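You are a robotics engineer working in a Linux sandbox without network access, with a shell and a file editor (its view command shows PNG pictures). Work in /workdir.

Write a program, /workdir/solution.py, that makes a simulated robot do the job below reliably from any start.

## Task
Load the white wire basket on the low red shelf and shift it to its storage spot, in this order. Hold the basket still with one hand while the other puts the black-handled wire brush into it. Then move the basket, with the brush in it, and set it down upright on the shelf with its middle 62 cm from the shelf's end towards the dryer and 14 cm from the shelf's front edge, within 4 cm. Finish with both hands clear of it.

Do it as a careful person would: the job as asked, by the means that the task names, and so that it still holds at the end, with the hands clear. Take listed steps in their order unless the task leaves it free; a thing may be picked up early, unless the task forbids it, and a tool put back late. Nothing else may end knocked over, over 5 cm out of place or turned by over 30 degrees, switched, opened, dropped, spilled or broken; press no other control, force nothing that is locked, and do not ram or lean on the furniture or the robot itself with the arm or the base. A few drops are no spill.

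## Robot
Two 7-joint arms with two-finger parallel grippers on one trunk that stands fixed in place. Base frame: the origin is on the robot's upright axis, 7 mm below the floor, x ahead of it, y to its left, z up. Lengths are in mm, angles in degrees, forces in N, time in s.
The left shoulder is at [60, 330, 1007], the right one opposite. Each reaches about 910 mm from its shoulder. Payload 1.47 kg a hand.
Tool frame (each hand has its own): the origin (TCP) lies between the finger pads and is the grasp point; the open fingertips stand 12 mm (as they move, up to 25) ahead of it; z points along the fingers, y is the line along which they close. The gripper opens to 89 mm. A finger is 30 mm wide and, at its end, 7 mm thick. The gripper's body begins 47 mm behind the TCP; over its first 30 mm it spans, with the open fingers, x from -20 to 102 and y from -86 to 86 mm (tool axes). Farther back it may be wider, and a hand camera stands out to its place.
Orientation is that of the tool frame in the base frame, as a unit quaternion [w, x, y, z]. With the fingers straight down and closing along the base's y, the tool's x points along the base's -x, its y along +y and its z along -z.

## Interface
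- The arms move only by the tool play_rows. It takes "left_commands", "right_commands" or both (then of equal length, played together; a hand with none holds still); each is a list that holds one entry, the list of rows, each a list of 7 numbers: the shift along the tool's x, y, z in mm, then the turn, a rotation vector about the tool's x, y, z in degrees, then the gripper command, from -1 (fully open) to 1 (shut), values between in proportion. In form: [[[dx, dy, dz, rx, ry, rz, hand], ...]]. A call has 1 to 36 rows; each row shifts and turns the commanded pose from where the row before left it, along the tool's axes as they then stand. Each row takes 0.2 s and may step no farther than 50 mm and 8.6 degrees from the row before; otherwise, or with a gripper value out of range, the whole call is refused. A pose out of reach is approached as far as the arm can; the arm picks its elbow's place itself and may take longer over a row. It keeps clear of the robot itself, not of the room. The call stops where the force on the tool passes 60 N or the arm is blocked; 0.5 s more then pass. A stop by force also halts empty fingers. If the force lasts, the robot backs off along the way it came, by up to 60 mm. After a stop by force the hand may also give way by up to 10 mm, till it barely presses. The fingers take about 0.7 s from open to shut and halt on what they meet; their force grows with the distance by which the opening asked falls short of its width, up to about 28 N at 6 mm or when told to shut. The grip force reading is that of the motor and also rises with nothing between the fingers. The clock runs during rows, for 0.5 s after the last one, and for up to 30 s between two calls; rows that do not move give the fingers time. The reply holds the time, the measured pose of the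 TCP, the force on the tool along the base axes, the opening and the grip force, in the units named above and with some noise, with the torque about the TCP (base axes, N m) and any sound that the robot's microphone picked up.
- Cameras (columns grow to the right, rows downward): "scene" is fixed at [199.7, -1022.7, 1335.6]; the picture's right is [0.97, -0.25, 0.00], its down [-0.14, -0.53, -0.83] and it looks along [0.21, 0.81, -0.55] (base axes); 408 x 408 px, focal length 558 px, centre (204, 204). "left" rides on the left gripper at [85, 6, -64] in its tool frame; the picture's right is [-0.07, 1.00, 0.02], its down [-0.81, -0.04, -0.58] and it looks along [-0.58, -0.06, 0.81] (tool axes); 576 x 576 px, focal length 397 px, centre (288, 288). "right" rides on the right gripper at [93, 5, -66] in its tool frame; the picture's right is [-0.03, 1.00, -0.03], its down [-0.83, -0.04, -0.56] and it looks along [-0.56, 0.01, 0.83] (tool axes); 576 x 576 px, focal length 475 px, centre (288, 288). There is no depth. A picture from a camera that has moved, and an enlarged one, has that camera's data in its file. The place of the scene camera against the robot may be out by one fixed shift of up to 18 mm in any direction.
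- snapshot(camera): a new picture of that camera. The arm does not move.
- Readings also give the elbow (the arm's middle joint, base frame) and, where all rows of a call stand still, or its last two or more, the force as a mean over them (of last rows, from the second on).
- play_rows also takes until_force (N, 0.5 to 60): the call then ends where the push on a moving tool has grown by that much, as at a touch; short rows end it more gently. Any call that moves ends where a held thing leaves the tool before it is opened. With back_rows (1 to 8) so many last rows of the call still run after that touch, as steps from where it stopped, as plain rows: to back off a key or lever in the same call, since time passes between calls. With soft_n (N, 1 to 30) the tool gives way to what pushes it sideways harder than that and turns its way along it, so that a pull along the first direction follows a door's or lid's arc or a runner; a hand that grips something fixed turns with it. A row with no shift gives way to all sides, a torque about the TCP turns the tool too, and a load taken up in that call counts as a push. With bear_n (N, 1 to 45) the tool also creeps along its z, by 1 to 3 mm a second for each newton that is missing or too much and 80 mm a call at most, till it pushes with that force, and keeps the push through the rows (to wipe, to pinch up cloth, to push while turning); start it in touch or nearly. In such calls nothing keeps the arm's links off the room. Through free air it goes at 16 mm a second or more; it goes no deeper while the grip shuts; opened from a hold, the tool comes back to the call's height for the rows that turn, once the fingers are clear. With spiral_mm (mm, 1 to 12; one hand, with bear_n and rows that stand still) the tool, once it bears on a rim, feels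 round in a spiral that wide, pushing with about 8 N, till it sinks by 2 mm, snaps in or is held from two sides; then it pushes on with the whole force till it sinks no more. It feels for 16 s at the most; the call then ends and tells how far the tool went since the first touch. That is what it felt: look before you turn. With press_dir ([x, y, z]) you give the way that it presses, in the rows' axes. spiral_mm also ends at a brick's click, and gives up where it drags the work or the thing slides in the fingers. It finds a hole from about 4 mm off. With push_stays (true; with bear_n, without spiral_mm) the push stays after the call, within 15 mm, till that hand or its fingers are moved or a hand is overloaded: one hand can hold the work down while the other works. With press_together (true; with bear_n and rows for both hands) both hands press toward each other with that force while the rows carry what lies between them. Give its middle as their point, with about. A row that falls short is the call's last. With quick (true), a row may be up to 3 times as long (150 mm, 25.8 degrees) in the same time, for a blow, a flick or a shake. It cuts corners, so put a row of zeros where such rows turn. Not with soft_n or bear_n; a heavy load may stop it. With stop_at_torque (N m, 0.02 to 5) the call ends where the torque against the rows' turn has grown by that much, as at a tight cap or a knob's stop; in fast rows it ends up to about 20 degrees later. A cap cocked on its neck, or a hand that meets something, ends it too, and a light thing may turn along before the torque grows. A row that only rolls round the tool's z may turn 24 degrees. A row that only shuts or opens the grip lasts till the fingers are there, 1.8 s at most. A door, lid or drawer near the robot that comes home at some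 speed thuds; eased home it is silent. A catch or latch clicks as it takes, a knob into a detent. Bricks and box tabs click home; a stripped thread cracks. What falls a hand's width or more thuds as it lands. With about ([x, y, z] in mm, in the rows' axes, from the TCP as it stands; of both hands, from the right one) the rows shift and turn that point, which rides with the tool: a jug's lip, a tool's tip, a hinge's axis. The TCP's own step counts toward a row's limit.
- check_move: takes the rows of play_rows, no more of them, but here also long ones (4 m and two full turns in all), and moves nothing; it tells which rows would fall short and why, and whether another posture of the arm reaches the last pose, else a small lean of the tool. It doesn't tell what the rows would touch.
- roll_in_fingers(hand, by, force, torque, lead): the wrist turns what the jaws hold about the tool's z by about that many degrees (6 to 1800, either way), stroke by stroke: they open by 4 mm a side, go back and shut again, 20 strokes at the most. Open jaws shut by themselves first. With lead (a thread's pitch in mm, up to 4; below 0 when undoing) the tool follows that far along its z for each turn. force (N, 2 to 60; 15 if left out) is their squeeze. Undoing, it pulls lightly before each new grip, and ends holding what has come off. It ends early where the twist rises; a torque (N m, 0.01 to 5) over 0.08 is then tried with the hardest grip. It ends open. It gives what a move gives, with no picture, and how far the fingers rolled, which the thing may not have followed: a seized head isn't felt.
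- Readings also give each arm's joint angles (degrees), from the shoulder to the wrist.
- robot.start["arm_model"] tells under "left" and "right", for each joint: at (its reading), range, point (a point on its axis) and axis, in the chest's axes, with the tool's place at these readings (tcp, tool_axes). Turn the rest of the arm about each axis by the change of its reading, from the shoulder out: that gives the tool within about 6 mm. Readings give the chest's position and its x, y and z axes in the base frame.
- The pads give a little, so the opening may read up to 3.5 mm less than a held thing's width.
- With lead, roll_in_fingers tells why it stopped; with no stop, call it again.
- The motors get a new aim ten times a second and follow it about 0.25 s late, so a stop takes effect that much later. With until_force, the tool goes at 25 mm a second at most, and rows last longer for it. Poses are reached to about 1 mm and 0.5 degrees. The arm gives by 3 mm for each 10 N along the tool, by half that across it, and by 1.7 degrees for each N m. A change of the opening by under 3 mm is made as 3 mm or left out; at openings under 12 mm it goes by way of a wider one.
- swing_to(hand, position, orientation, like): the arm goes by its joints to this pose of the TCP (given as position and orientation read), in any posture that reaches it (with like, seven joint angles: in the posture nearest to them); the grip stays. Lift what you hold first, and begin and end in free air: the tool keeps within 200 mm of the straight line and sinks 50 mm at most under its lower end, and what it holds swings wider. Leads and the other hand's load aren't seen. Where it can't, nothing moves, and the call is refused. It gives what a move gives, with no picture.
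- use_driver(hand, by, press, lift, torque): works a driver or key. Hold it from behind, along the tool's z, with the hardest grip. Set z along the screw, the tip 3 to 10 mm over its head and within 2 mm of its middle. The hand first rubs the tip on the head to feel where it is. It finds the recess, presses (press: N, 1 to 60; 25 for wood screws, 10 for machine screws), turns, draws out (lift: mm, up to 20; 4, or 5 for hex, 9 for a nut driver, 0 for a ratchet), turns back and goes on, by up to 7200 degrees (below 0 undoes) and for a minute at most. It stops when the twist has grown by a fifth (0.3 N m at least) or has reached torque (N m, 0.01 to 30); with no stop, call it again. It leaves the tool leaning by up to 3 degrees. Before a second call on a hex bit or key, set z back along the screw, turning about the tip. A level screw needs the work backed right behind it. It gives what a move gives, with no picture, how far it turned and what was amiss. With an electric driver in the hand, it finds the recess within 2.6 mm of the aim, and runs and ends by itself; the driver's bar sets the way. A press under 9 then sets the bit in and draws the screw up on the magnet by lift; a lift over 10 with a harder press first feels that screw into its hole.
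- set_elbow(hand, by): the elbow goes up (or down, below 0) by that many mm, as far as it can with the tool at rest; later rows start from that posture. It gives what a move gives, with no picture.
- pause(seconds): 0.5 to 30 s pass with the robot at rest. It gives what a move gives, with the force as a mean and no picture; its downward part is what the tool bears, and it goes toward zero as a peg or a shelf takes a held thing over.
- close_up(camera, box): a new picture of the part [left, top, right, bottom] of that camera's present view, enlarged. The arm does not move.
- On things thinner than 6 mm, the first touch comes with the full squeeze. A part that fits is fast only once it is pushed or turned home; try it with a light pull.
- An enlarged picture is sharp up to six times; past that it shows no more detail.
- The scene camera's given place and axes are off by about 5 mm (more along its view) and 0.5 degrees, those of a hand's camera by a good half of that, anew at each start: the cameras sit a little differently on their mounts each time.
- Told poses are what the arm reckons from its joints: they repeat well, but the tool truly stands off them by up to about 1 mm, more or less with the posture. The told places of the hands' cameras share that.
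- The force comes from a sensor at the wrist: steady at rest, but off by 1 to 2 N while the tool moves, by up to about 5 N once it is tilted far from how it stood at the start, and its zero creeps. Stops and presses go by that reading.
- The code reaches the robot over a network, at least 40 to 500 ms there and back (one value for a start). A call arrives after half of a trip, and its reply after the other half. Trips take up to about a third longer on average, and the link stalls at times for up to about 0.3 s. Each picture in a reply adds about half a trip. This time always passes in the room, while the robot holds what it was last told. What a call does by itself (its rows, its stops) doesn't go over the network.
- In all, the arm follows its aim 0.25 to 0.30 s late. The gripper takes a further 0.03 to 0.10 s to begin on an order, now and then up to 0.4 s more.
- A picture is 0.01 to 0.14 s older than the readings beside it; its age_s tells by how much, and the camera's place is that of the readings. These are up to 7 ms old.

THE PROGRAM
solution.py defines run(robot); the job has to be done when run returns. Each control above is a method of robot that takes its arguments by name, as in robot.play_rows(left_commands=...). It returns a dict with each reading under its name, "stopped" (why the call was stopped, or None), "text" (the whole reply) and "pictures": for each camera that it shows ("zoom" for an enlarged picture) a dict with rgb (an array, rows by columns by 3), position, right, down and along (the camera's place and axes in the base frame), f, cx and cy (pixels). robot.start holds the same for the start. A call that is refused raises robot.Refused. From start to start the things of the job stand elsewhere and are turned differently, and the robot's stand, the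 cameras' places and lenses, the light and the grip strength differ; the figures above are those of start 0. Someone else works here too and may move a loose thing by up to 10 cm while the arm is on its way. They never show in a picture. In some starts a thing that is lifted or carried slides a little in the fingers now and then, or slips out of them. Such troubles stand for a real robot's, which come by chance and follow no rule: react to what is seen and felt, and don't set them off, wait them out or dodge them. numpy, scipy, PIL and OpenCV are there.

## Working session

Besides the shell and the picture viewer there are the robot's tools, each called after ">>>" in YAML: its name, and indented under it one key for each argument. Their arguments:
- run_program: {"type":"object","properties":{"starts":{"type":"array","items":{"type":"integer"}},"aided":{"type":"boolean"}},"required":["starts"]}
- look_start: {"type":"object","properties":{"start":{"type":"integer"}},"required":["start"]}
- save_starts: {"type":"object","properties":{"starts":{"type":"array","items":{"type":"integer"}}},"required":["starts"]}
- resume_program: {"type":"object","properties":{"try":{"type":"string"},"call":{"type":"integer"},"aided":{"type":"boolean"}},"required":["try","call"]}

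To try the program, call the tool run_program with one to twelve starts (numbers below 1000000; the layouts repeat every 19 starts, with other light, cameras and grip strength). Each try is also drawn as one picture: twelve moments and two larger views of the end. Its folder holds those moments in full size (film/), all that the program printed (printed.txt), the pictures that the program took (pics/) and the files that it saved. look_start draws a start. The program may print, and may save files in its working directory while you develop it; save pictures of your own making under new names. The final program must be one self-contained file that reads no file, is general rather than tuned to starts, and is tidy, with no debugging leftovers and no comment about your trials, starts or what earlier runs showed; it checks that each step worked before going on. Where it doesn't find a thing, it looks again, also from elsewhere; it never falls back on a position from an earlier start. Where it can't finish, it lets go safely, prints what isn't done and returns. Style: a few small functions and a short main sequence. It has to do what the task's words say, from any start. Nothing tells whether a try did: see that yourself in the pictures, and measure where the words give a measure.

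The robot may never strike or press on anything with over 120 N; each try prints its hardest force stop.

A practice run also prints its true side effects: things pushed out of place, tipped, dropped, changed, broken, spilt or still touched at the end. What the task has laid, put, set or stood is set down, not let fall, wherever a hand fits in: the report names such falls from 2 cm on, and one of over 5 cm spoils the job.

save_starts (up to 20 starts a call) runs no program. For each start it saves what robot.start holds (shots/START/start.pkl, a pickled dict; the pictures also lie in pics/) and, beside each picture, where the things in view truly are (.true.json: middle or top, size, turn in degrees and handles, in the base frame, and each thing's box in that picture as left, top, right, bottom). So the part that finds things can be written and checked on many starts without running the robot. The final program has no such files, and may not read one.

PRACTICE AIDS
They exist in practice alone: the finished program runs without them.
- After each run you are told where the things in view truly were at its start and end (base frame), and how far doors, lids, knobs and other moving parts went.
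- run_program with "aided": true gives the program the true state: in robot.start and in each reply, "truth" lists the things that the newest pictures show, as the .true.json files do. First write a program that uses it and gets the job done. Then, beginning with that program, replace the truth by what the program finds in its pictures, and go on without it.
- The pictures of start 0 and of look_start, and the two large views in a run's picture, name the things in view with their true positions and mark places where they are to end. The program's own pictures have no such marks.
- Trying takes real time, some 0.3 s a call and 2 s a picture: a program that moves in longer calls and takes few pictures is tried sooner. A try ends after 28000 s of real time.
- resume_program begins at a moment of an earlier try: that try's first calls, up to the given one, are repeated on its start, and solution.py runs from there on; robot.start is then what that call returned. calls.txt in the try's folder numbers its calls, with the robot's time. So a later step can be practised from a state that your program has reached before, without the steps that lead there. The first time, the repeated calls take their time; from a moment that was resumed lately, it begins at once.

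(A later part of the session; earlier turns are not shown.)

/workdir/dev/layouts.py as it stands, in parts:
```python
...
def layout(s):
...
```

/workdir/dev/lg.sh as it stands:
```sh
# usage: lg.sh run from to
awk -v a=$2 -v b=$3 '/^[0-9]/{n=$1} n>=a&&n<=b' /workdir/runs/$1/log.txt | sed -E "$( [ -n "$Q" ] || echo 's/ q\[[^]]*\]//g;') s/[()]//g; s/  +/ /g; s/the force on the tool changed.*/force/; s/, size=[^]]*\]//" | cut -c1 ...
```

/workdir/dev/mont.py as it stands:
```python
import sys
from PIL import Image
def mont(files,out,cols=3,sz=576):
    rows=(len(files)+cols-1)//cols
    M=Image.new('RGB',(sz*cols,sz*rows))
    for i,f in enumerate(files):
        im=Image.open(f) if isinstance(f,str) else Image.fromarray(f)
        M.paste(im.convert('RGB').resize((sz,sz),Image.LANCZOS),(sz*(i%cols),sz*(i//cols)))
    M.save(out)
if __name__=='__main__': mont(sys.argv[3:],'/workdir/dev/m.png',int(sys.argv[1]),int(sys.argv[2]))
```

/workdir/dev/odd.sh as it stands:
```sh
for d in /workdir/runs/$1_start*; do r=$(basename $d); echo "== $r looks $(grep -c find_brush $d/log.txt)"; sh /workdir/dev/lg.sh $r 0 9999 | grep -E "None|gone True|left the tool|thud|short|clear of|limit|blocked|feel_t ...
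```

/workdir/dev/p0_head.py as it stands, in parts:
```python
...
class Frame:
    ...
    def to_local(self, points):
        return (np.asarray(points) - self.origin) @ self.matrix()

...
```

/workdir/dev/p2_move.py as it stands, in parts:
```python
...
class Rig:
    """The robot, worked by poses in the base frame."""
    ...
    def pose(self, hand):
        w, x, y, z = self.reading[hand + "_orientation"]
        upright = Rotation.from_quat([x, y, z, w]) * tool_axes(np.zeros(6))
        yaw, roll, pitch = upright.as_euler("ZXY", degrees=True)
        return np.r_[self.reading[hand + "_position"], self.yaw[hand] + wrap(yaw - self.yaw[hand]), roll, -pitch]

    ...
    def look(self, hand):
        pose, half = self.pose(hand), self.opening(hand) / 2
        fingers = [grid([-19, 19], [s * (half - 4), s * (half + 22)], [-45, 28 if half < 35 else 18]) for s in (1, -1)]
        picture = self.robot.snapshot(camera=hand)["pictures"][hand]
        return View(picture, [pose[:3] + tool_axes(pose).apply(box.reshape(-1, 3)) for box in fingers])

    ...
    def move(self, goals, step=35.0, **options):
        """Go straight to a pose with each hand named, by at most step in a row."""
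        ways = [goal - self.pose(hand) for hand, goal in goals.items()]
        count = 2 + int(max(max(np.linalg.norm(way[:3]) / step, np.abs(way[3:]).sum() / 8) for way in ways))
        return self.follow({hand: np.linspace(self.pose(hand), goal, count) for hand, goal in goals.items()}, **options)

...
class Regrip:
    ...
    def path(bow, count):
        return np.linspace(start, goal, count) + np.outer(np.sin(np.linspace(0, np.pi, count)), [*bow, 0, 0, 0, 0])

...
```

>>> run_program:
  starts: [7,10,16,17,7,10,16,17]
  aided: true

```text
start 7: the program ran to its end; ended at 415 s after 199 calls; force stops 0; side effects: none; picture: runs/028_start7/film.png
truly, at the start (base frame, mm): wire brush middle [457.0, -346.0, 469.0], turned -75.0 degrees; freezer basket middle [524.0, 120.0, 545.0], turned -6.0 degrees; low red shelf top [477.0, -398.0, 460.0], turned -6.0 degrees
truly, at the end (base frame, mm): wire brush middle [473.0, -205.0, 475.0], turned 105.0 degrees; freezer basket middle [499.0, -184.0, 545.0], turned -5.0 degrees; low red shelf top [477.0, -398.0, 460.0], turned -6.0 degrees; wood filler tube middle [549.0, -495.0, 613.0], turned -62.0 degrees
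truly, parts that move: caulking gun trigger turns from 0 (shut) to 20 (open) degrees: -0 at the start, -0 to -0 on the way, -0 at the end
Done: the basket stands at its storage spot with the brush in it.

start 10: the program ran to its end; ended at 353 s after 180 calls; force stops 0; side effects: none; picture: runs/028_start10/film.png
truly, at the start (base frame, mm): wire brush middle [455.0, -332.0, 471.0], turned -89.0 degrees; freezer basket middle [506.0, 118.0, 547.0], turned -6.0 degrees; low red shelf top [464.0, -400.0, 462.0], turned -6.0 degrees
truly, at the end (base frame, mm): wire brush middle [481.0, -225.0, 490.0], turned 104.0 degrees; freezer basket middle [485.0, -194.0, 547.0], turned -6.0 degrees; low red shelf top [464.0, -400.0, 462.0], turned -6.0 degrees
truly, parts that move: caulking gun trigger turns from 0 (shut) to 20 (open) degrees: -0 at the start, -0 to -0 on the way, -0 at the end
Done: the basket stands at its storage spot with the brush in it.

start 16: the program ran to its end; ended at 97 s after 49 calls; force stops 0; side effects: none; picture: runs/028_start16/film.png
truly, at the start (base frame, mm): wire brush middle [586.0, -80.0, 489.0], turned -94.0 degrees; freezer basket middle [520.0, 275.0, 564.0], turned 27.0 degrees; low red shelf top [592.0, -258.0, 480.0], turned 6.0 degrees
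truly, at the end (base frame, mm): wire brush middle [590.0, -81.0, 489.0], turned -90.0 degrees; freezer basket middle [520.0, 275.0, 564.0], turned 27.0 degrees; low red shelf top [592.0, -258.0, 480.0], turned 6.0 degrees; enamel paint can middle [533.0, -430.0, 540.0], turned -74.0 degrees
Not done: row 1 steps farther than a row can; nothing moved

start 17: the program ran to its end; ended at 657 s after 349 calls; force stops 2, the hardest at 62 N; side effects: rack scraper was dropped, not set down; wire brush was let fall 25 cm into its place; picture: runs/028_start17/film.png
truly, at the start (base frame, mm): wire brush middle [511.0, -246.0, 479.0], turned 128.0 degrees; freezer basket middle [553.0, 130.0, 555.0], turned -8.0 degrees; low red shelf top [550.0, -370.0, 470.0], turned -2.0 degrees; wood filler tube middle [546.0, -454.0, 616.0], turned -45.0 degrees; stir stick middle [471.0, -560.0, 610.0], turned 3.0 degrees; stir stick middle [466.0, -556.0, 601.0], turned -1.0 degrees; stir stick middle [462.0, -552.0, 595.0], turned -5.0 degrees
truly, at the end (base frame, mm): wire brush middle [524.0, 4.0, 485.0], turned 140.0 degrees; freezer basket middle [542.0, 134.0, 555.0], turned -10.0 degrees; low red shelf top [550.0, -370.0, 470.0], turned -2.0 degrees
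Not done: the brush could not be laid in the basket
```

```bash
cd /workdir && sh dev/odd.sh 028 | cut -c1-150; sh dev/lg.sh 028_start16 43 60 | cut -c1-150;  sh dev/lg.sh 028_start17 50 600 | grep -E "find_brush|plan_pinch" | head -8
```

```text
== 028_start10 looks 5
57 t117.0 travel<lay_brush |r 486 -9 736 a -79 -0 -15 g 0.0 STOP row 11 right hand: the held thing left the tool; thud
FAULT None drop at -114
60 t120.8 touch_down<let_go |l 524 303 622 a -6 -1 15 g 14.4 STOP row 3 left hand: force
== 028_start16 looks 1
46 t91.9 rise_to<travel |l 574 -56 674 a 86 0 -15 g 0.0 STOP row 8 left hand: the held thing left the tool; th thud
== 028_start17 looks 10
46 t96.9 take_firmly |l 433 -145 766 a 127 -0 -27 g 64.4 left  row 11: the arm would meet the other arm; short by 17.0 mm and 0.0 de
62 t125.3 jaws<travel |r 538 12 735 a -71 -0 -15 g 24.0 thud
FAULT None drop at -121
64 t127.9 touch_down<let_go |l 578 315 620 a -8 -1 15 g 14.8 STOP row 3 left hand: force
94 t183.0 feel_to<take_brush |l 566 6 678 a 143 24 -15 g 46.1 STOP row 2 left hand: force
95 t184.4 touch_down<let_go |r 524 -54 620 a -8 2 16 g 15.1 STOP row 3 right hand: force
129 t248.3 feel_to<take_brush |l 566 6 680 a 142 24 -16 g 45.6 STOP row 2 left hand: force
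130 t249.7 touch_down<let_go |r 522 -54 621 a -9 2 16 g 14.8 STOP row 3 right hand: force
161 t308.0 touch_down<let_go |r 519 -52 616 a -9 1 16 g 16.3 STOP row 4 right hand: force
195 t372.3 touch_down<let_go |r 516 -51 616 a -9 1 16 g 16.0 STOP row 4 right hand: force
201 t381.6 rise_to<travel |r 503 -58 887 a -8 -3 13 g 49.6 STOP row 6 right hand: the force on the tool passed it
203 t385.2 rise_to<travel |l 559 14 890 a 145 23 -10 g 50.3 STOP row 5 left hand: the arm was blocked hand on the
211 t398.3 travel<travel |r 509 -44 832 a -7 2 17 g 49.6 STOP row 1 right hand: the force on the tool passed it
246 t461.3 touch_down<let_go |r 514 -50 616 a -10 1 15 g 16.3 STOP row 4 right hand: force
280 t527.2 touch_down<let_go |r 513 -50 617 a -10 1 15 g 16.0 STOP row 3 right hand: force
310 t586.1 feel_to<take_brush |l 558 6 679 a 139 24 -15 g 45.6 STOP row 2 left hand: force
311 t587.5 touch_down<let_go |r 513 -51 621 a -10 2 16 g 14.8 STOP row 3 right hand: force
343 t648.0 touch_down<let_go |r 508 -49 616 a -10 1 15 g 16.0 STOP row 4 right hand: force
== 028_start7 looks 6
32 t67.2 lift |l 422 -267 507 a 105 0 -27 g 0.0 STOP row 3 left hand: the held thing left the tool; th
78 t171.5 jaws<travel |r 491 -58 727 a -76 0 -15 g 23.5 thud, thud
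FAULT None drop at -182
80 t174.0 touch_down<let_go |l 545 306 615 a -6 -1 15 g 14.4 STOP row 3 left hand: force
43 t85.2 jaws<take_brush |l 574 -57 508 a 86 0 -15 F -1.8 -1.1 1.5 g 17.7
44 t86.3 jaws<take_firmly |r 579 -152 525 a -94 0 -27 F 0.8 -0.6 0.9 g 65.3
45 t89.8 take_firmly<advance_brush |r 574 -219 840 a -94 0 -27 F 0.7 -0.2 1.1 g 65.3
46 t91.9 rise_to<travel |l 574 -56 674 a 86 0 -15 F -0.3 -0.2 0.0 g 0.0 STOP row 8 left hand: the held thing left the tool; th thud
47 t93.4 jaws<let_go |l 574 -56 674 a 86 0 -15 F 0.1 -0.2 0.1 g 49.6 |r 574 -219 840 a -94 -0 -27 F 0.6 -0.4 1.1 g 50.0
48 t96.9 rise_to |l 574 -58 907 a 86 0 -15 F -0.2 0.0 0.2 g 49.6 |r 574 -219 906 a -94 -0 -27 F 0.6 -0.7 1.0 g 50.0
 find_brush Brush[552.6, 10.3, 474.3], yaw=142.01, length=196.90, side=1
 plan_pinch 'left', [-12. , 0. , 26.5, 0. , 24. , -15. ]
 find_brush Brush[550.2, 10.7, 474.3], yaw=141.11, length=196.21, side=1
 plan_pinch 'left', [-12. , 0. , 26.5, 0. , 24. , -15. ]
 find_brush Brush[548.4, 10. , 474.3], yaw=140.88, length=195.78, side=1
 plan_pinch 'left', [-12. , 0. , 26.5, 0. , 24. , -15. ]
 find_brush Brush[546.2, 10.2, 474.3], yaw=139.41, length=194.15, side=1
 plan_pinch 'left', [-12. , 0. , 26.5, 0. , 24. , -15. ]
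```

View /workdir/runs/028_start17/film.png

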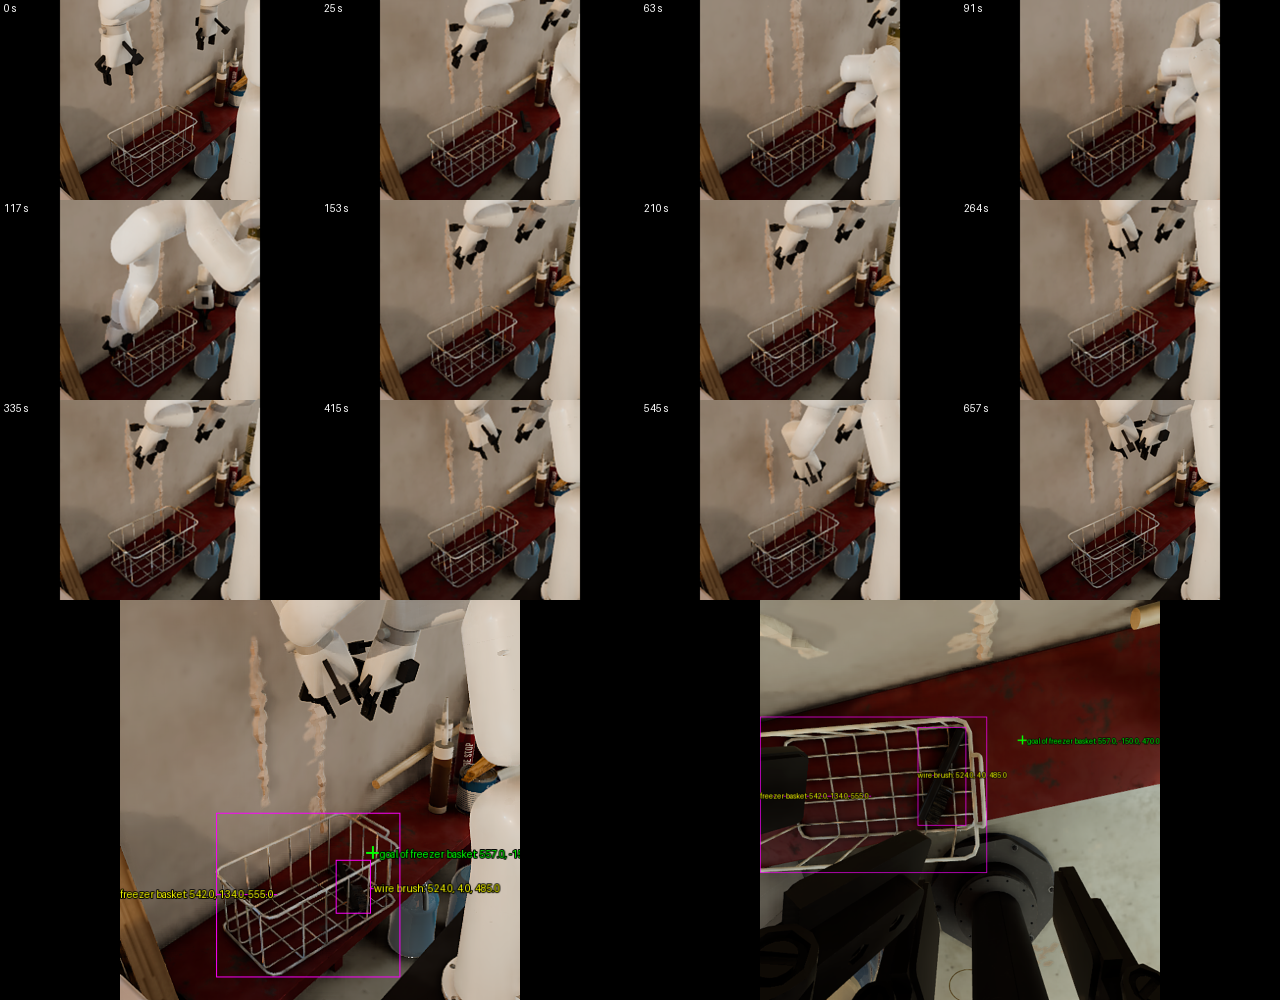

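```bash
cd /workdir && cat > /tmp/a.py <<'E'
exec(''.join(open(f'dev/{p}.py').read() for p in('p0_head','p1_see','p2_move','layouts')))
seen={}
for s in range(19):
    rig,sc,Br=layout(s)
    for c in('scene','left','right'):
        for x in json.load(open(f'shots/{s}/pics/000_{c}.true.json'))['things']:
            seen.setdefault(x['name'],(s,sc.shelf.to_local(x.get('centre',x.get('top'))),x.get('size')))
for k,v in seen.items(): print(k,*v)
import sys; sys.path.insert(0,'dev')
from mont import mont
mont([f'shots/{s}/pics/000_scene.png' for s in range(19)],'dev/m.png',5,280)
E
python3 /tmp/a.py; Q=1 sh dev/lg.sh 028_start17 88 104 | grep -v -E "snap|fit_" | cut -c1-200; grep -n thud runs/028_start17/log.txt | cut -c1-200
```

```text
wire brush 0 [ 108. -736.    9.] [190.0, 43.0, 18.0]
freezer basket 0 [  97. -354.   85.] [206.0, 392.0, 170.0]
low red shelf 0 [ 140. -840.    0.] [240.0, 1600.0]
wood filler tube 0 [ 192. -930.  144.] [50.0, 50.0, 288.0]
stir stick 0 [   67. -1033.   137.] [25.0, 172.0, 11.0]
painters caulk tube 0 [  206. -1058.   144.] [50.0, 50.0, 288.0]
fire stop tube 1 [  162. -1106.   154.] [49.0, 49.0, 309.0]
enamel paint can 1 [   61. -1005.    60.] [105.0, 105.0, 120.0]
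caulking gun trigger 1 [    5. -1146.    29.] None
caulking gun 1 [   21. -1194.    29.] [146.0, 254.0, 58.0]
interior paint can 1 [  124. -1435.   288.] [168.0, 168.0, 192.0]
used caulk cartridge 1 [   51. -1258.    25.] [49.0, 200.0, 49.0]
88 t174.7 raise_elbows<travel |l 562 4 836 a 142 24 -16 F -0.7 0.2 0.0 g 46.1 q[20 28 7 106 36 40 144]
89 t176.9 take_brush<advance_brush |l 569 3 689 a 142 24 -16 F 5.6 -0.4 9.8 g 47.6 q[18 48 11 102 44 27 132]
90 t178.0 raise_elbows<take_brush |l 569 3 689 a 142 24 -16 F 5.6 -0.1 9.3 g 47.3 q[18 48 11 101 44 27 132]
91 t179.5 raise_elbows<take_brush |r 526 -54 621 a -8 1 16 F -4.6 -1.8 -0.2 g 14.8 q[-137 -50 168 116 -18 3 62]
92 t180.7 raise_elbows<take_brush |r 526 -54 620 a -8 1 16 F -4.2 -2.0 -0.1 g 14.8 q[-137 -50 168 116 -18 3 62]
93 t181.6 take_brush<advance_brush |l 565 5 681 a 143 24 -15 F 9.4 0.5 5.1 g 46.8 q[18 48 11 101 43 27 132]
94 t183.0 feel_to<take_brush |l 566 6 678 a 143 24 -15 F 1.9 1.1 -1.0 g 46.1 q[18 49 11 101 43 27 132] STOP row 2 left hand: force
95 t184.4 touch_down<let_go |r 524 -54 620 a -8 2 16 F -1.6 -0.7 -0.3 g 15.1 q[-137 -50 168 117 -18 2 62] STOP row 3 right hand: force
96 t185.8 jaws<let_go |l 567 8 678 a 143 24 -15 F 2.1 1.6 -1.6 g 49.1 q[18 49 10 101 43 27 132] |r 524 -54 620 a -8 1 16 F -2.2 -1.5 1.3 g 49.6 q[-136 -50 168 116 -18 2 62]
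97 t188.4 rise_to<stand_back |l 570 2 849 a 141 26 -16 F -6.2 2.5 31.6 g 54.7 q[19 28 7 104 39 43 142] |r 519 -64 802 a -9 -3 13 F 6.0 -2.2 -32.4 g 49.6 q[-121 -23 153 122 -1 29 44]
98 t189.6 raise_elbows<rise_to |l 571 2 849 a 141 26 -17 F -6.3 2.4 31.7 g 54.7 q[19 28 7 104 39 43 142]
99 t190.7 raise_elbows<rise_to |r 519 -64 802 a -9 -3 13 F 6.1 -2.3 -32.0 g 49.6 q[-121 -24 153 122 -1 29 44]
100 t192.4 rise_to<stand_back |l 570 18 808 a 144 23 -13 F 6.4 5.7 6.8 g 50.3 q[21 31 5 106 36 39 144] |r 524 -50 841 a -7 3 19 F -5.9 -5.3 -7.1 g 48.5 q[-118 -17 150 127 -4 22 46]
101 t194.2 rise_to<travel |r 528 -47 952 a -7 4 19 F 0.2 0.7 -0.4 g 49.6 q[-111 -6 144 120 -9 39 47]
102 t195.3 raise_elbows<rise_to |l 564 13 803 a 144 21 -13 F -0.2 -0.2 0.0 g 50.0 q[22 31 4 107 35 37 145]
103 t196.4 raise_elbows<rise_to |r 528 -47 951 a -7 4 19 F 0.3 0.4 -0.1 g 49.6 q[-111 -6 144 120 -9 39 47]
104 t197.5 rise_to<travel |r 523 -50 945 a -7 4 18 F 0.4 0.3 -0.1 g 49.6 q[-110 -6 143 121 -9 38 48]
80:62 t125.3 jaws<travel |r 538 12 735 a -71 -0 -15 F 0.1 0.1 0.1 g 24.0 q[-117 -48 142 99 58 52 66] thud
```

View /workdir/dev/m.png

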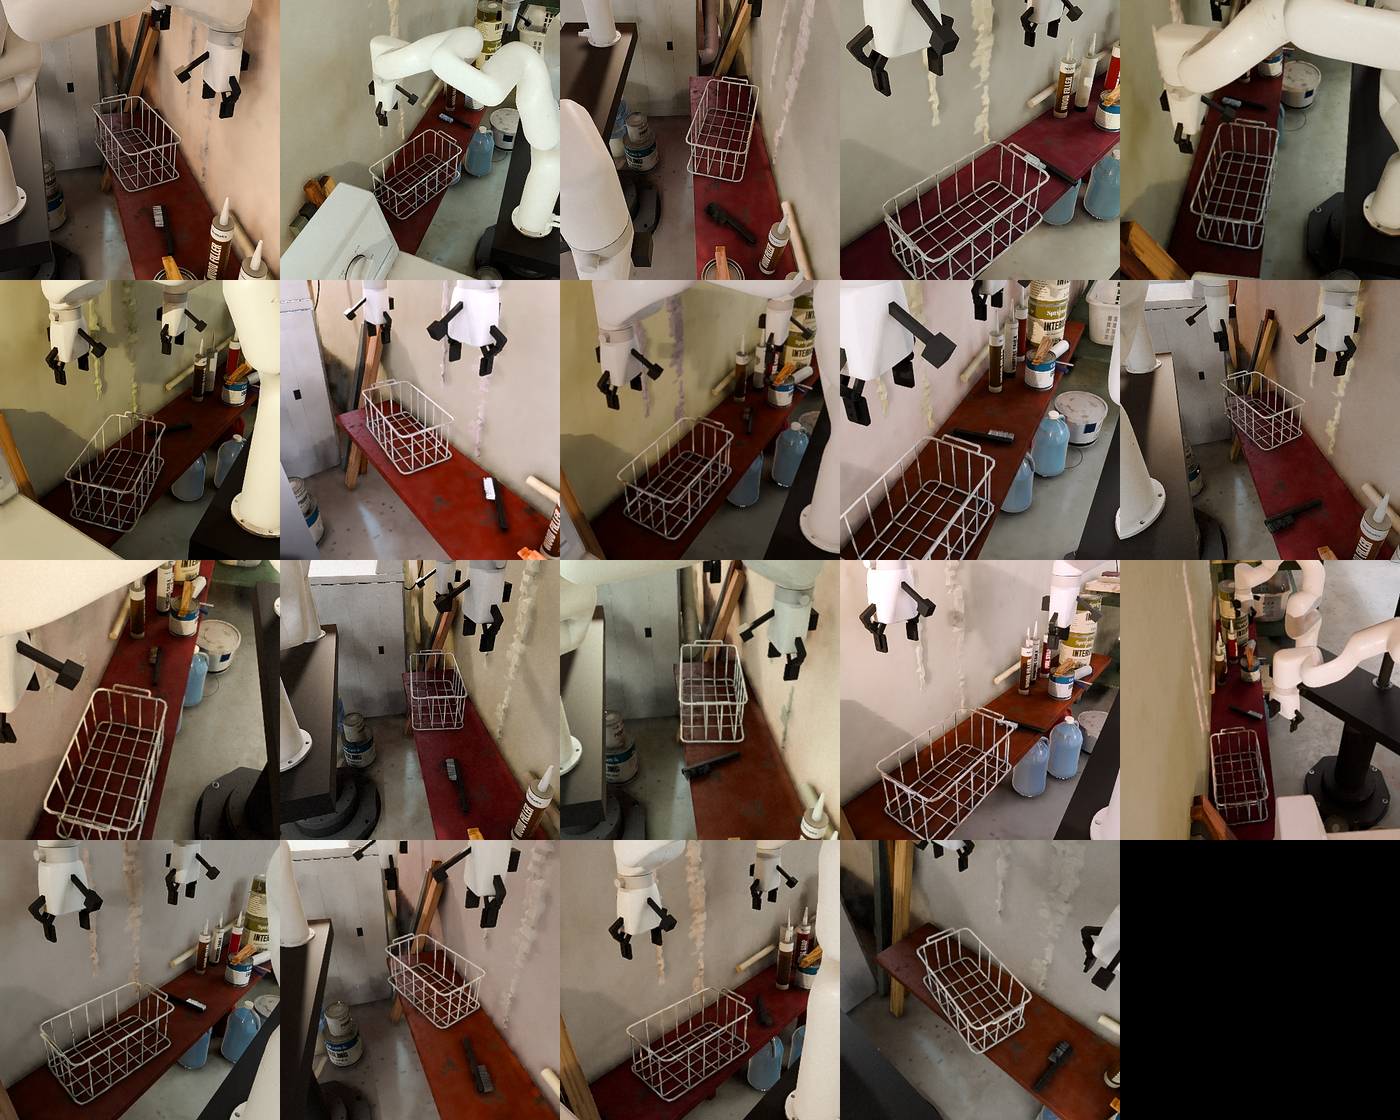

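```bash
cd /workdir && cat dev/p0_head.py dev/p1_see.py dev/p2_move.py dev/p3_job.py > solution.py && cat >> solution.py <<'E'
def run(robot):
    rig=Rig(robot)
    y0=rig.pose('left')[3]; y1=rig.pose('right')[3]
    rig.move({'right':np.array([200,-600,900,y1,0,0.])})
    for p in([480,100,1250,y0-41,0,-55],[400,0,1250,y0-50,0,-55],[400,0,1350,y0-70,0,-50],[520,200,1350,y0-30,0,-50]):
        print(rig.move({'left':np.array(p,float)})); rig.look('left')
E
cat dev/p9_log.py >> solution.py
```

```text
(no output)
```

>>> run_program:
  starts: [14]
  aided: true

```text
start 14: the program ran to its end; ended at 14 s after 9 calls; force stops 0; side effects: none; picture: runs/029_start14/film.png
truly, at the start (base frame, mm): wire brush middle [283.0, -515.0, 478.0], turned 106.0 degrees; freezer basket middle [616.0, -209.0, 553.0], turned -37.0 degrees; low red shelf top [227.0, -634.0, 469.0], turned -41.0 degrees; stir stick middle [45.0, -731.0, 605.0], turned -36.0 degrees; stir stick middle [44.0, -725.0, 595.0], turned -40.0 degrees; stir stick middle [44.0, -719.0, 589.0], turned -44.0 degrees; painters caulk tube middle [152.0, -842.0, 613.0], turned -177.0 degrees; wood filler tube middle [211.0, -786.0, 613.0], turned -89.0 degrees; fire stop tube middle [25.0, -888.0, 613.0], turned -150.0 degrees; enamel paint can middle [60.0, -707.0, 528.0], turned -121.0 degrees; caulking gun trigger middle [-76.0, -776.0, 498.0], turned to -0.0 degrees (shut 0.0, open 20.0); caulking gun middle [-95.0, -823.0, 498.0], turned -55.0 degrees; interior paint can middle [-139.0, -1051.0, 757.0], turned -141.0 degrees; used caulk cartridge middle [-115.0, -890.0, 494.0], turned -55.0 degrees
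truly, at the end (base frame, mm): wire brush middle [283.0, -515.0, 478.0], turned 106.0 degrees; freezer basket middle [616.0, -209.0, 553.0], turned -37.0 degrees; low red shelf top [227.0, -634.0, 469.0], turned -41.0 degrees; stir stick middle [45.0, -731.0, 605.0], turned -36.0 degrees; stir stick middle [44.0, -725.0, 595.0], turned -40.0 degrees; stir stick middle [44.0, -719.0, 589.0], turned -44.0 degrees; wood filler tube middle [211.0, -786.0, 613.0], turned -89.0 degrees; painters caulk tube middle [152.0, -842.0, 613.0], turned -177.0 degrees; enamel paint can middle [60.0, -707.0, 528.0], turned -121.0 degrees
truly, parts that move: caulking gun trigger turns from 0 (shut) to 20 (open) degrees: -0 at the start, -0 to -0 on the way, -0 at the end
True
True
True
True
```

```bash
cd /workdir && cat > /tmp/a.py <<'E'
exec(''.join(open(f'dev/{p}.py').read() for p in('p0_head','p1_see','p2_move','layouts')))
rig,sc,Br=layout(14)
P=pickle.load(open('runs/029_start14/pics.pkl','rb')); seen={}
for p in P:
    for x in p['truth']: seen[x['name']]=(sc.shelf.to_local(x.get('centre',x.get('top'))),x.get('size'))
for k,v in seen.items(): print(k,*v)
import sys; sys.path.insert(0,'dev')
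from mont import mont
mont([p['rgb'] for p in P],'dev/m.png',2,576)
E
python3 /tmp/a.py
```

```text
wire brush [ 104. -713.    9.] [190.0, 43.0, 18.0]
freezer basket [ 155. -264.   84.] [205.0, 391.0, 169.0]
low red shelf [ 140. -840.    0.] [240.0, 1600.0]
stir stick [   58. -1024.   120.] [25.0, 200.0, 5.0]
wood filler tube [ 228. -965.  144.] [48.0, 48.0, 288.0]
painters caulk tube [  220. -1046.   144.] [48.0, 48.0, 288.0]
enamel paint can [   62. -1005.    59.] [108.0, 108.0, 118.0]
```

View /workdir/dev/m.png

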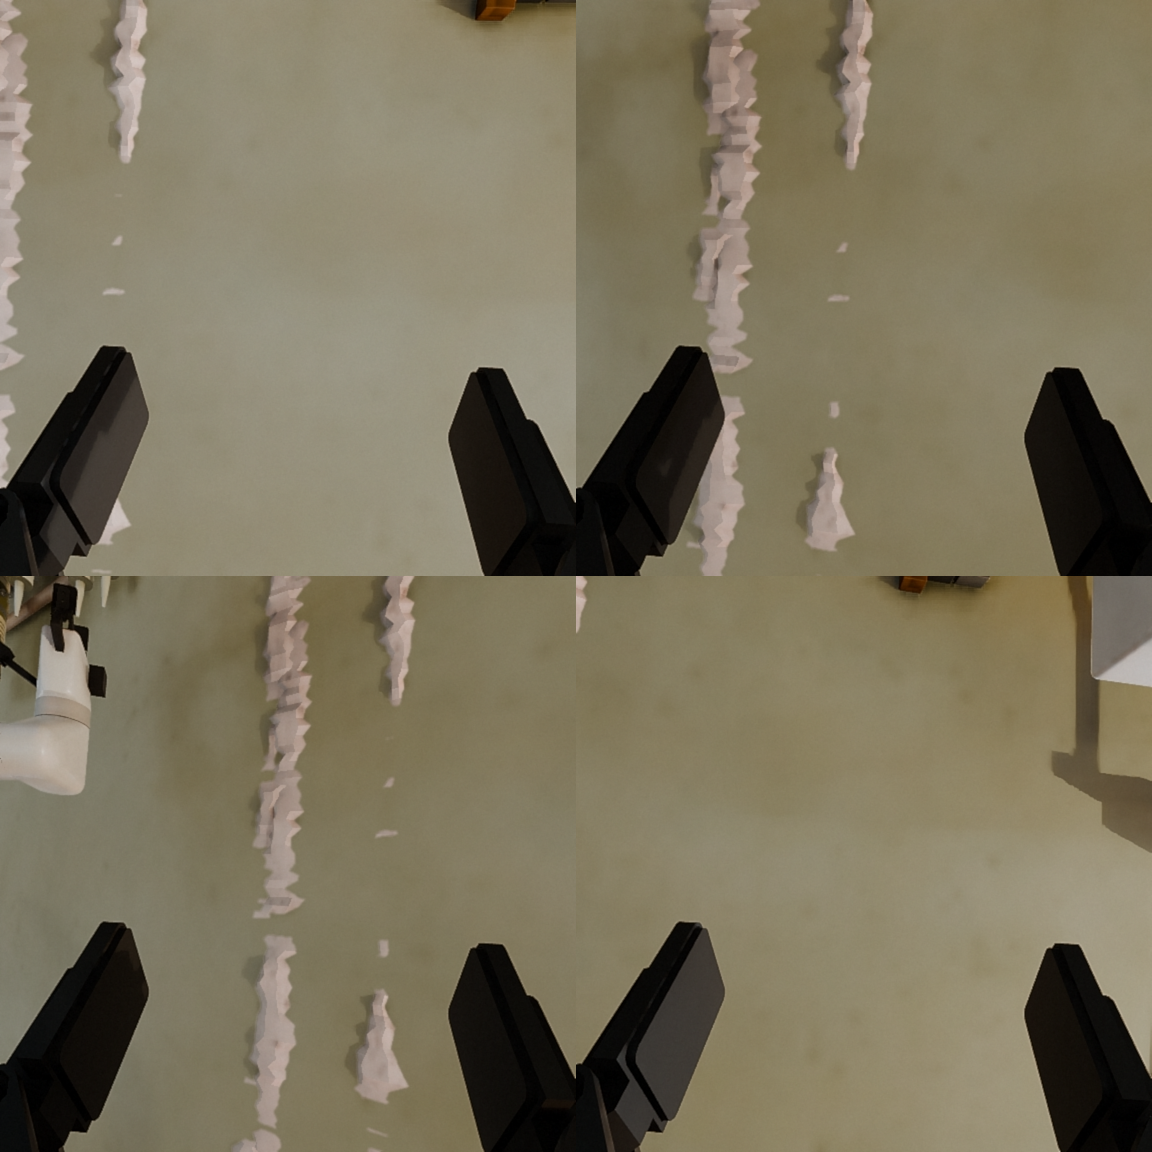

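```bash
cd /workdir && cat > solution.py <<'E'
def run(robot):
    for _ in range(24):
        r=robot.pause(seconds=30)
        if r.get('heard'): print(r['time'],r['heard'])
E
```

```text
(no output)
```

>>> run_program:
  starts: [17,5]
  aided: true

```text
start 17: the program ran to its end; ended at 739 s after 24 calls; force stops 0; side effects: none; picture: runs/030_start17/film.png
truly, at the start (base frame, mm): wire brush middle [511.0, -246.0, 479.0], turned 128.0 degrees; freezer basket middle [553.0, 130.0, 555.0], turned -8.0 degrees; low red shelf top [550.0, -370.0, 470.0], turned -2.0 degrees; wood filler tube middle [546.0, -454.0, 616.0], turned -45.0 degrees; stir stick middle [471.0, -560.0, 610.0], turned 3.0 degrees; stir stick middle [466.0, -556.0, 601.0], turned -1.0 degrees; stir stick middle [462.0, -552.0, 595.0], turned -5.0 degrees
truly, at the end (base frame, mm): wire brush middle [511.0, -246.0, 479.0], turned 128.0 degrees; freezer basket middle [553.0, 130.0, 555.0], turned -8.0 degrees; low red shelf top [550.0, -370.0, 470.0], turned -2.0 degrees; wood filler tube middle [546.0, -454.0, 616.0], turned -45.0 degrees; stir stick middle [471.0, -560.0, 610.0], turned 3.0 degrees; stir stick middle [466.0, -556.0, 601.0], turned -1.0 degrees; stir stick middle [462.0, -552.0, 595.0], turned -5.0 degrees

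start 5: the program ran to its end; ended at 739 s after 24 calls; force stops 0; side effects: none; picture: runs/030_start5/film.png
truly, at the start (base frame, mm): wire brush middle [532.0, -225.0, 474.0], turned -132.0 degrees; freezer basket middle [525.0, 148.0, 550.0], turned -169.0 degrees; low red shelf top [482.0, -425.0, 465.0], turned -7.0 degrees; wood filler tube middle [530.0, -511.0, 610.0], turned -89.0 degrees
truly, at the end (base frame, mm): wire brush middle [532.0, -225.0, 474.0], turned -132.0 degrees; freezer basket middle [525.0, 148.0, 550.0], turned -169.0 degrees; low red shelf top [482.0, -425.0, 465.0], turned -7.0 degrees; wood filler tube middle [530.0, -511.0, 610.0], turned -89.0 degrees
```

```bash
cd /workdir && printf 'def run(robot):\n    robot.pause(seconds=2)\n' > solution.py; grep -E "^(201|203|211) " runs/028_start17/log.txt | cut -c1-260; sed -n '201,204p' runs/028_start17/calls.txt
```

```text
201 t381.6 rise_to<travel |r 503 -58 887 a -8 -3 13 F -0.1 0.8 0.7 g 49.6 q[-114 -12 148 121 -7 41 48] STOP row 6 (right hand): the force on the tool passed it
203 t385.2 rise_to<travel |l 559 14 890 a 145 23 -10 F -0.3 0.5 -2.1 g 50.3 q[21 24 4 102 30 52 154] STOP row 5 (left hand): the arm was blocked (hand on the
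211 t398.3 travel<travel |r 509 -44 832 a -7 2 17 F -1.6 1.3 -3.7 g 49.6 q[-114 -18 148 127 -1 24 45] STOP row 1 (right hand): the force on the tool passed it
201 381.6 s play_rows
202 382.9 s set_elbow
203 385.2 s play_rows
204 386.4 s set_elbow
```

>>> resume_program:
  try: "028_start17"
  call: 190

```text
start 17: the program ran to its end; ended at 369 s after 1 calls; force stops 0; side effects: freezer basket is still touched; rack scraper was dropped, not set down; wire brush was let fall 25 cm into its place; picture: runs/031_start17/film.png
truly, at the start (base frame, mm): wire brush middle [511.0, -246.0, 479.0], turned 128.0 degrees; freezer basket middle [553.0, 130.0, 555.0], turned -8.0 degrees; low red shelf top [550.0, -370.0, 470.0], turned -2.0 degrees; wood filler tube middle [546.0, -454.0, 616.0], turned -45.0 degrees; stir stick middle [471.0, -560.0, 610.0], turned 3.0 degrees; stir stick middle [466.0, -556.0, 601.0], turned -1.0 degrees; stir stick middle [462.0, -552.0, 595.0], turned -5.0 degrees
truly, at the end (base frame, mm): wire brush middle [532.0, 1.0, 485.0], turned 142.0 degrees; freezer basket middle [547.0, 131.0, 555.0], turned -9.0 degrees; low red shelf top [550.0, -370.0, 470.0], turned -2.0 degrees; wood filler tube middle [546.0, -454.0, 616.0], turned -45.0 degrees
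```

>>> resume_program:
  try: "028_start17"
  call: 85

```text
start 17: the program ran to its end; ended at 169 s after 1 calls; force stops 0; side effects: freezer basket is still touched; rack scraper was dropped, not set down; wire brush was let fall 25 cm into its place; picture: runs/032_start17/film.png
truly, at the start (base frame, mm): wire brush middle [511.0, -246.0, 479.0], turned 128.0 degrees; freezer basket middle [553.0, 130.0, 555.0], turned -8.0 degrees; low red shelf top [550.0, -370.0, 470.0], turned -2.0 degrees; wood filler tube middle [546.0, -454.0, 616.0], turned -45.0 degrees; stir stick middle [471.0, -560.0, 610.0], turned 3.0 degrees; stir stick middle [466.0, -556.0, 601.0], turned -1.0 degrees; stir stick middle [462.0, -552.0, 595.0], turned -5.0 degrees
truly, at the end (base frame, mm): wire brush middle [540.0, 0.0, 485.0], turned 143.0 degrees; freezer basket middle [553.0, 130.0, 555.0], turned -8.0 degrees; low red shelf top [550.0, -370.0, 470.0], turned -2.0 degrees; wood filler tube middle [546.0, -454.0, 616.0], turned -45.0 degrees
```

>>> resume_program:
  try: "028_start17"
  call: 22

```text
start 17: the program ran to its end; ended at 45 s after 1 calls; force stops 0; side effects: none; picture: runs/033_start17/film.png
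truly, at the start (base frame, mm): wire brush middle [511.0, -246.0, 479.0], turned 128.0 degrees; freezer basket middle [553.0, 130.0, 555.0], turned -8.0 degrees; low red shelf top [550.0, -370.0, 470.0], turned -2.0 degrees; wood filler tube middle [546.0, -454.0, 616.0], turned -45.0 degrees; stir stick middle [471.0, -560.0, 610.0], turned 3.0 degrees; stir stick middle [466.0, -556.0, 601.0], turned -1.0 degrees; stir stick middle [462.0, -552.0, 595.0], turned -5.0 degrees
truly, at the end (base frame, mm): wire brush middle [511.0, -246.0, 479.0], turned 128.0 degrees; freezer basket middle [553.0, 130.0, 555.0], turned -8.0 degrees; low red shelf top [550.0, -370.0, 470.0], turned -2.0 degrees; stir stick middle [471.0, -560.0, 610.0], turned 3.0 degrees; stir stick middle [466.0, -556.0, 601.0], turned -1.0 degrees; stir stick middle [462.0, -552.0, 595.0], turned -5.0 degrees; wood filler tube middle [546.0, -454.0, 616.0], turned -45.0 degrees; painters caulk tube middle [628.0, -606.0, 616.0], turned -111.0 degrees; fire stop tube middle [573.0, -662.0, 616.0], turned -132.0 degrees; enamel paint can middle [467.0, -532.0, 531.0], turned -82.0 degrees; interior paint can middle [533.0, -924.0, 758.0], turned -102.0 degrees
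```

```bash
cd /workdir && Q=1 sh dev/lg.sh 028_start17 0 85 | grep -v -E "snap|fit_|jaws|lift|find_|plan_|gone" | sed -E 's/ F [-0-9. ]+ g [0-9.]+//g' | cut -c1-150; python3 -c "
import pickle;s=pickle.load(open('shots/17/start.pkl','rb'));print([(k,s[k]) for k in s if 'position' in k or 'joint' in k or 'elbow' in k])"
```

```text
1 t6.0 first_look<survey |l 450 220 960 a -0 -0 22 q[-22 -33 40 150 24 37 -0] |r 450 -220 961 a 0 0 22 q[-136 28 155 149 -30 39 40]
4 t10.6 survey |l 566 268 945 a -2 -0 25 q[-38 -7 46 136 5 24 2] |r 555 -150 944 a -2 -0 25 q[-124 1 146 130 -22 30 41]
7 t13.2 survey |l 564 161 945 a -2 0 25 q[-37 -1 57 130 -16 27 31] |r 548 -310 943 a -2 0 25 q[-132 12 134 140 -24 26 22]
10 t15.8 survey |l 560 50 943 a -2 0 25 q[-22 15 58 117 -42 40 60] |r 544 -469 945 a -2 0 25 q[-131 14 113 136 -13 26 -8]
13 t24.5 travel<travel |l 562 158 945 a -2 -0 25 q[-40 -1 60 130 -15 27 30]
14 t25.6 raise_elbows<travel |l 562 158 945 a -2 -0 25 q[-40 -1 60 130 -15 27 30]
15 t28.3 travel<travel |r 548 -221 946 a -2 0 25 q[-128 8 142 136 -24 28 34]
16 t29.4 raise_elbows<travel |r 549 -221 946 a -2 0 25 q[-128 8 142 136 -24 28 34]
19 t38.0 travel<travel |r 536 -530 945 a -2 0 25 q[-125 14 101 133 -8 27 -18]
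20 t39.3 raise_elbows<travel |r 536 -531 945 a -2 -0 25 q[-134 8 110 133 4 27 -27]
21 t40.4 raise_elbows<travel |r 536 -531 945 a -2 -0 25 q[-134 8 110 133 4 27 -26]
23 t47.9 travel<travel |l 424 -132 826 a 127 0 -27 q[53 22 -1 125 5 5 175]
24 t49.0 raise_elbows<travel |l 424 -132 826 a 127 0 -27 q[53 22 -1 125 5 5 175]
25 t52.0 take_brush<take_firmly |l 443 -160 673 a 128 0 -27 q[53 50 3 110 25 -8 156]
26 t58.1 feel_to<take_brush |l 461 -180 546 a 128 0 -27 q[52 74 4 88 25 -10 154]
28 t61.0 feel_to<take_brush |l 465 -188 505 a 127 -0 -27 q[53 83 3 78 25 -8 154]
29 t63.4 touch_down<take_brush |l 465 -188 494 a 127 -0 -27 q[53 85 3 75 25 -8 154] STOP row 8 left hand: force
34 t73.1 travel<travel |r 532 -253 824 a -52 -0 -15 q[-135 -25 136 116 34 60 33]
35 t74.3 raise_elbows<travel |r 531 -254 825 a -52 -0 -15 q[-144 -22 146 116 29 57 37]
36 t75.7 raise_elbows<travel |r 531 -254 825 a -52 -0 -15 q[-163 -19 166 117 20 55 43]
37 t76.8 raise_elbows<travel |r 531 -254 825 a -52 -0 -15 q[-163 -19 166 117 20 55 43]
38 t79.1 take_brush<take_firmly |r 532 -254 670 a -53 0 -15 q[-148 -44 152 114 49 46 22]
39 t84.9 feel_to<take_brush |r 531 -253 545 a -53 0 -15 q[-144 -68 149 101 70 46 10]
41 t87.8 feel_to<take_brush |r 531 -254 505 a -52 -0 -15 q[-146 -74 151 96 73 45 9]
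42 t89.8 touch_down<take_brush |r 532 -254 496 a -52 -0 -15 q[-146 -76 151 94 73 45 9] STOP row 6 right hand: force
46 t96.9 take_firmly<advance_brush |l 433 -145 766 a 127 -0 -27 q[60 34 -4 119 30 1 154] left hand out of reach, approached as far as the arm can: row
47 t98.1 raise_elbows<take_firmly |l 433 -145 765 a 127 -0 -27 q[60 34 -4 119 30 1 154]
48 t99.5 raise_elbows<take_firmly |r 531 -254 499 a -52 0 -15 q[-161 -69 168 97 53 32 17]
49 t100.6 raise_elbows<take_firmly |r 531 -254 499 a -52 0 -15 q[-161 -69 168 97 53 32 17]
50 t102.1 take_firmly<advance_brush |l 424 -134 830 a 127 -0 -27 q[68 23 -14 124 27 8 158]
52 t108.8 travel<travel |l 577 314 825 a -8 0 15 q[6 14 -4 131 7 20 -12]
53 t110.0 raise_elbows<travel |l 578 314 825 a -8 0 15 q[6 14 -4 131 7 20 -12]
54 t111.6 take_end<put_in |l 578 313 692 a -8 -0 15 q[1 35 2 129 12 1 -17]
56 t113.8 take_end<put_in |l 576 316 672 a -8 0 15 q[1 38 2 128 11 -1 -17]
57 t116.6 feel_to<take_end |l 578 315 621 a -8 -0 15 q[-1 48 4 123 11 -6 -17]
60 t121.5 rise_to<travel |r 531 -254 735 a -52 0 -15 q[-135 -40 136 115 50 55 22]
61 t124.1 travel<lay_brush |r 538 12 734 a -71 0 -15 q[-117 -48 142 99 58 52 66]
FAULT None drop at -121
64 t127.9 touch_down<let_go |l 578 315 620 a -8 -1 15 q[-3 48 6 123 10 -6 -18] STOP row 3 left hand: force
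66 t132.0 rise_to<stand_back |l 577 315 825 a -8 -0 15 q[5 14 -3 131 7 20 -12] |r 538 11 825 a -71 0 -15 q[-112 -39 135 99 50 59 72]
67 t133.8 rise_to<travel |r 538 12 945 a -71 0 -15 q[-109 -31 128 92 42 71 80]
68 t137.6 travel<travel |r 548 -221 945 a -2 0 25 q[-99 14 114 135 -39 32 45]
69 t138.9 raise_elbows<travel |r 548 -221 944 a -2 -0 25 q[-113 10 127 136 -30 29 39]
70 t140.1 raise_elbows<travel |r 548 -221 945 a -2 -0 25 q[-113 10 127 136 -30 29 39]
71 t141.9 rise_to<travel |l 577 315 945 a -8 -0 15 q[5 1 -4 125 3 40 -8]
72 t143.8 travel<travel |l 562 158 944 a -2 0 25 q[14 -0 6 130 -17 28 32]
73 t145.0 raise_elbows<travel |l 562 158 944 a -2 0 25 q[14 -0 6 130 -17 28 32]
77 t155.1 travel<travel |r 529 -53 824 a -8 0 15 q[-112 -23 145 122 7 28 38]
78 t156.7 raise_elbows<travel |r 530 -53 825 a -8 0 15 q[-126 -20 158 122 -5 28 46]
79 t157.8 raise_elbows<travel |r 530 -53 825 a -8 0 15 q[-126 -20 158 122 -5 28 46]
80 t159.4 take_end<advance_brush |r 529 -54 691 a -8 -0 15 q[-126 -40 160 120 8 11 39]
82 t161.6 take_end<advance_brush |r 530 -53 672 a -8 0 15 q[-127 -43 161 119 10 9 39]
83 t164.5 feel_to<take_end |r 527 -54 622 a -8 -0 15 q[-130 -51 164 115 7 5 42]
[('left_position', [551.3, 301.4, 935.5]), ('left_joint angles', [-15.1, 6.3, 19.1, 115.2, -2.4, 58.9, -174.9]), ('left_elbow', [143.1, 335.2, 1292.9]), ('right_position', [539.0, -239.1, 905.2]), ('right_joint angles', [-60.5, 29.2, 79.5, 117.1, -33.1, 61.6, -145.2]), ('right_elbow', [179.1, -437.1, 1258.0]), ('chest position', [0.0, 0.3, 1006.9])]
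```

>>> resume_program:
  try: "028_start17"
  call: 60

```text
start 17: the program ran to its end; ended at 124 s after 1 calls; force stops 0; side effects: rack scraper is still touched; freezer basket is still touched; picture: runs/034_start17/film.png
truly, at the start (base frame, mm): wire brush middle [511.0, -246.0, 479.0], turned 128.0 degrees; freezer basket middle [553.0, 130.0, 555.0], turned -8.0 degrees; low red shelf top [550.0, -370.0, 470.0], turned -2.0 degrees; wood filler tube middle [546.0, -454.0, 616.0], turned -45.0 degrees; stir stick middle [471.0, -560.0, 610.0], turned 3.0 degrees; stir stick middle [466.0, -556.0, 601.0], turned -1.0 degrees; stir stick middle [462.0, -552.0, 595.0], turned -5.0 degrees
truly, at the end (base frame, mm): wire brush middle [509.0, -246.0, 732.0], turned 128.0 degrees; freezer basket middle [553.0, 130.0, 555.0], turned -8.0 degrees; low red shelf top [550.0, -370.0, 470.0], turned -2.0 degrees; wood filler tube middle [546.0, -454.0, 616.0], turned -45.0 degrees; pine board middle [585.0, 508.0, 417.0], turned -92.0 degrees; walnut batten middle [635.0, 558.0, 437.0], turned -92.0 degrees; enamel paint can middle [467.0, -532.0, 531.0], turned -82.0 degrees; shelf rail middle [604.0, 649.0, 423.0], turned -92.0 degrees
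truly, parts that move: caulking gun trigger turns from 0 (shut) to 20 (open) degrees: -0 at the start, -0 to -0 on the way, -0 at the end
```

```bash
cd /workdir && cat > dev/qmax.py <<'E'
import glob,re,sys,numpy as np
for d in sorted(sum((glob.glob(f'runs/{p}_start*') for p in sys.argv[1:]),[])):
    t=open(d+'/log.txt').read(); o=d[5:].replace('start','')
    for h in 'lr':
        Q=np.array([[int(x) for x in m.split()] for m in re.findall(r'\|%s [^|\n]*?q\[([^]]*)\]'%h,t)])
        o+=f" {h}{np.abs(Q).max(0)[[0,2,4,6]]}"
    print(o)
E
python3 dev/qmax.py 026 027 | paste - -
```

```text
026_20 l[ 60  66 151 154] r[150 156 158 173]	026_23 l[ 77 104  46 122] r[ 49  49  42 155]
026_24 l[ 40  60  42 150] r[ 87  99 155 173]	026_26 l[ 64  34  30 157] r[174 173 153 172]
026_28 l[137 161  87 114] r[ 76  74  62 135]	026_29 l[ 57  75  39 122] r[ 99 106 153 174]
026_30 l[ 49  59  47 156] r[ 58  61  59 105]	026_31 l[ 65  62  40 175] r[ 82  72  57 110]
026_32 l[ 63  62  84 111] r[140 159  92 113]	026_35 l[154 163  98 101] r[ 75  93 146 175]
026_36 l[ 72  44  31 170] r[ 41  44  37 110]	026_37 l[ 75  69  72 150] r[144 156  89 108]
027_11 l[ 57  59  47 152] r[141 157  79 138]	027_14 l[ 71  28  30 156] r[176 109 173 145]
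027_18 l[144 164  85 108] r[ 49  55  48 102]	027_2 l[ 74 106 141 122] r[ 58  42  54 158]
027_4 l[ 85  87  51 174] r[ 98  86  58 150]	027_8 l[ 55  81  69 126] r[171 177 113 166]
```

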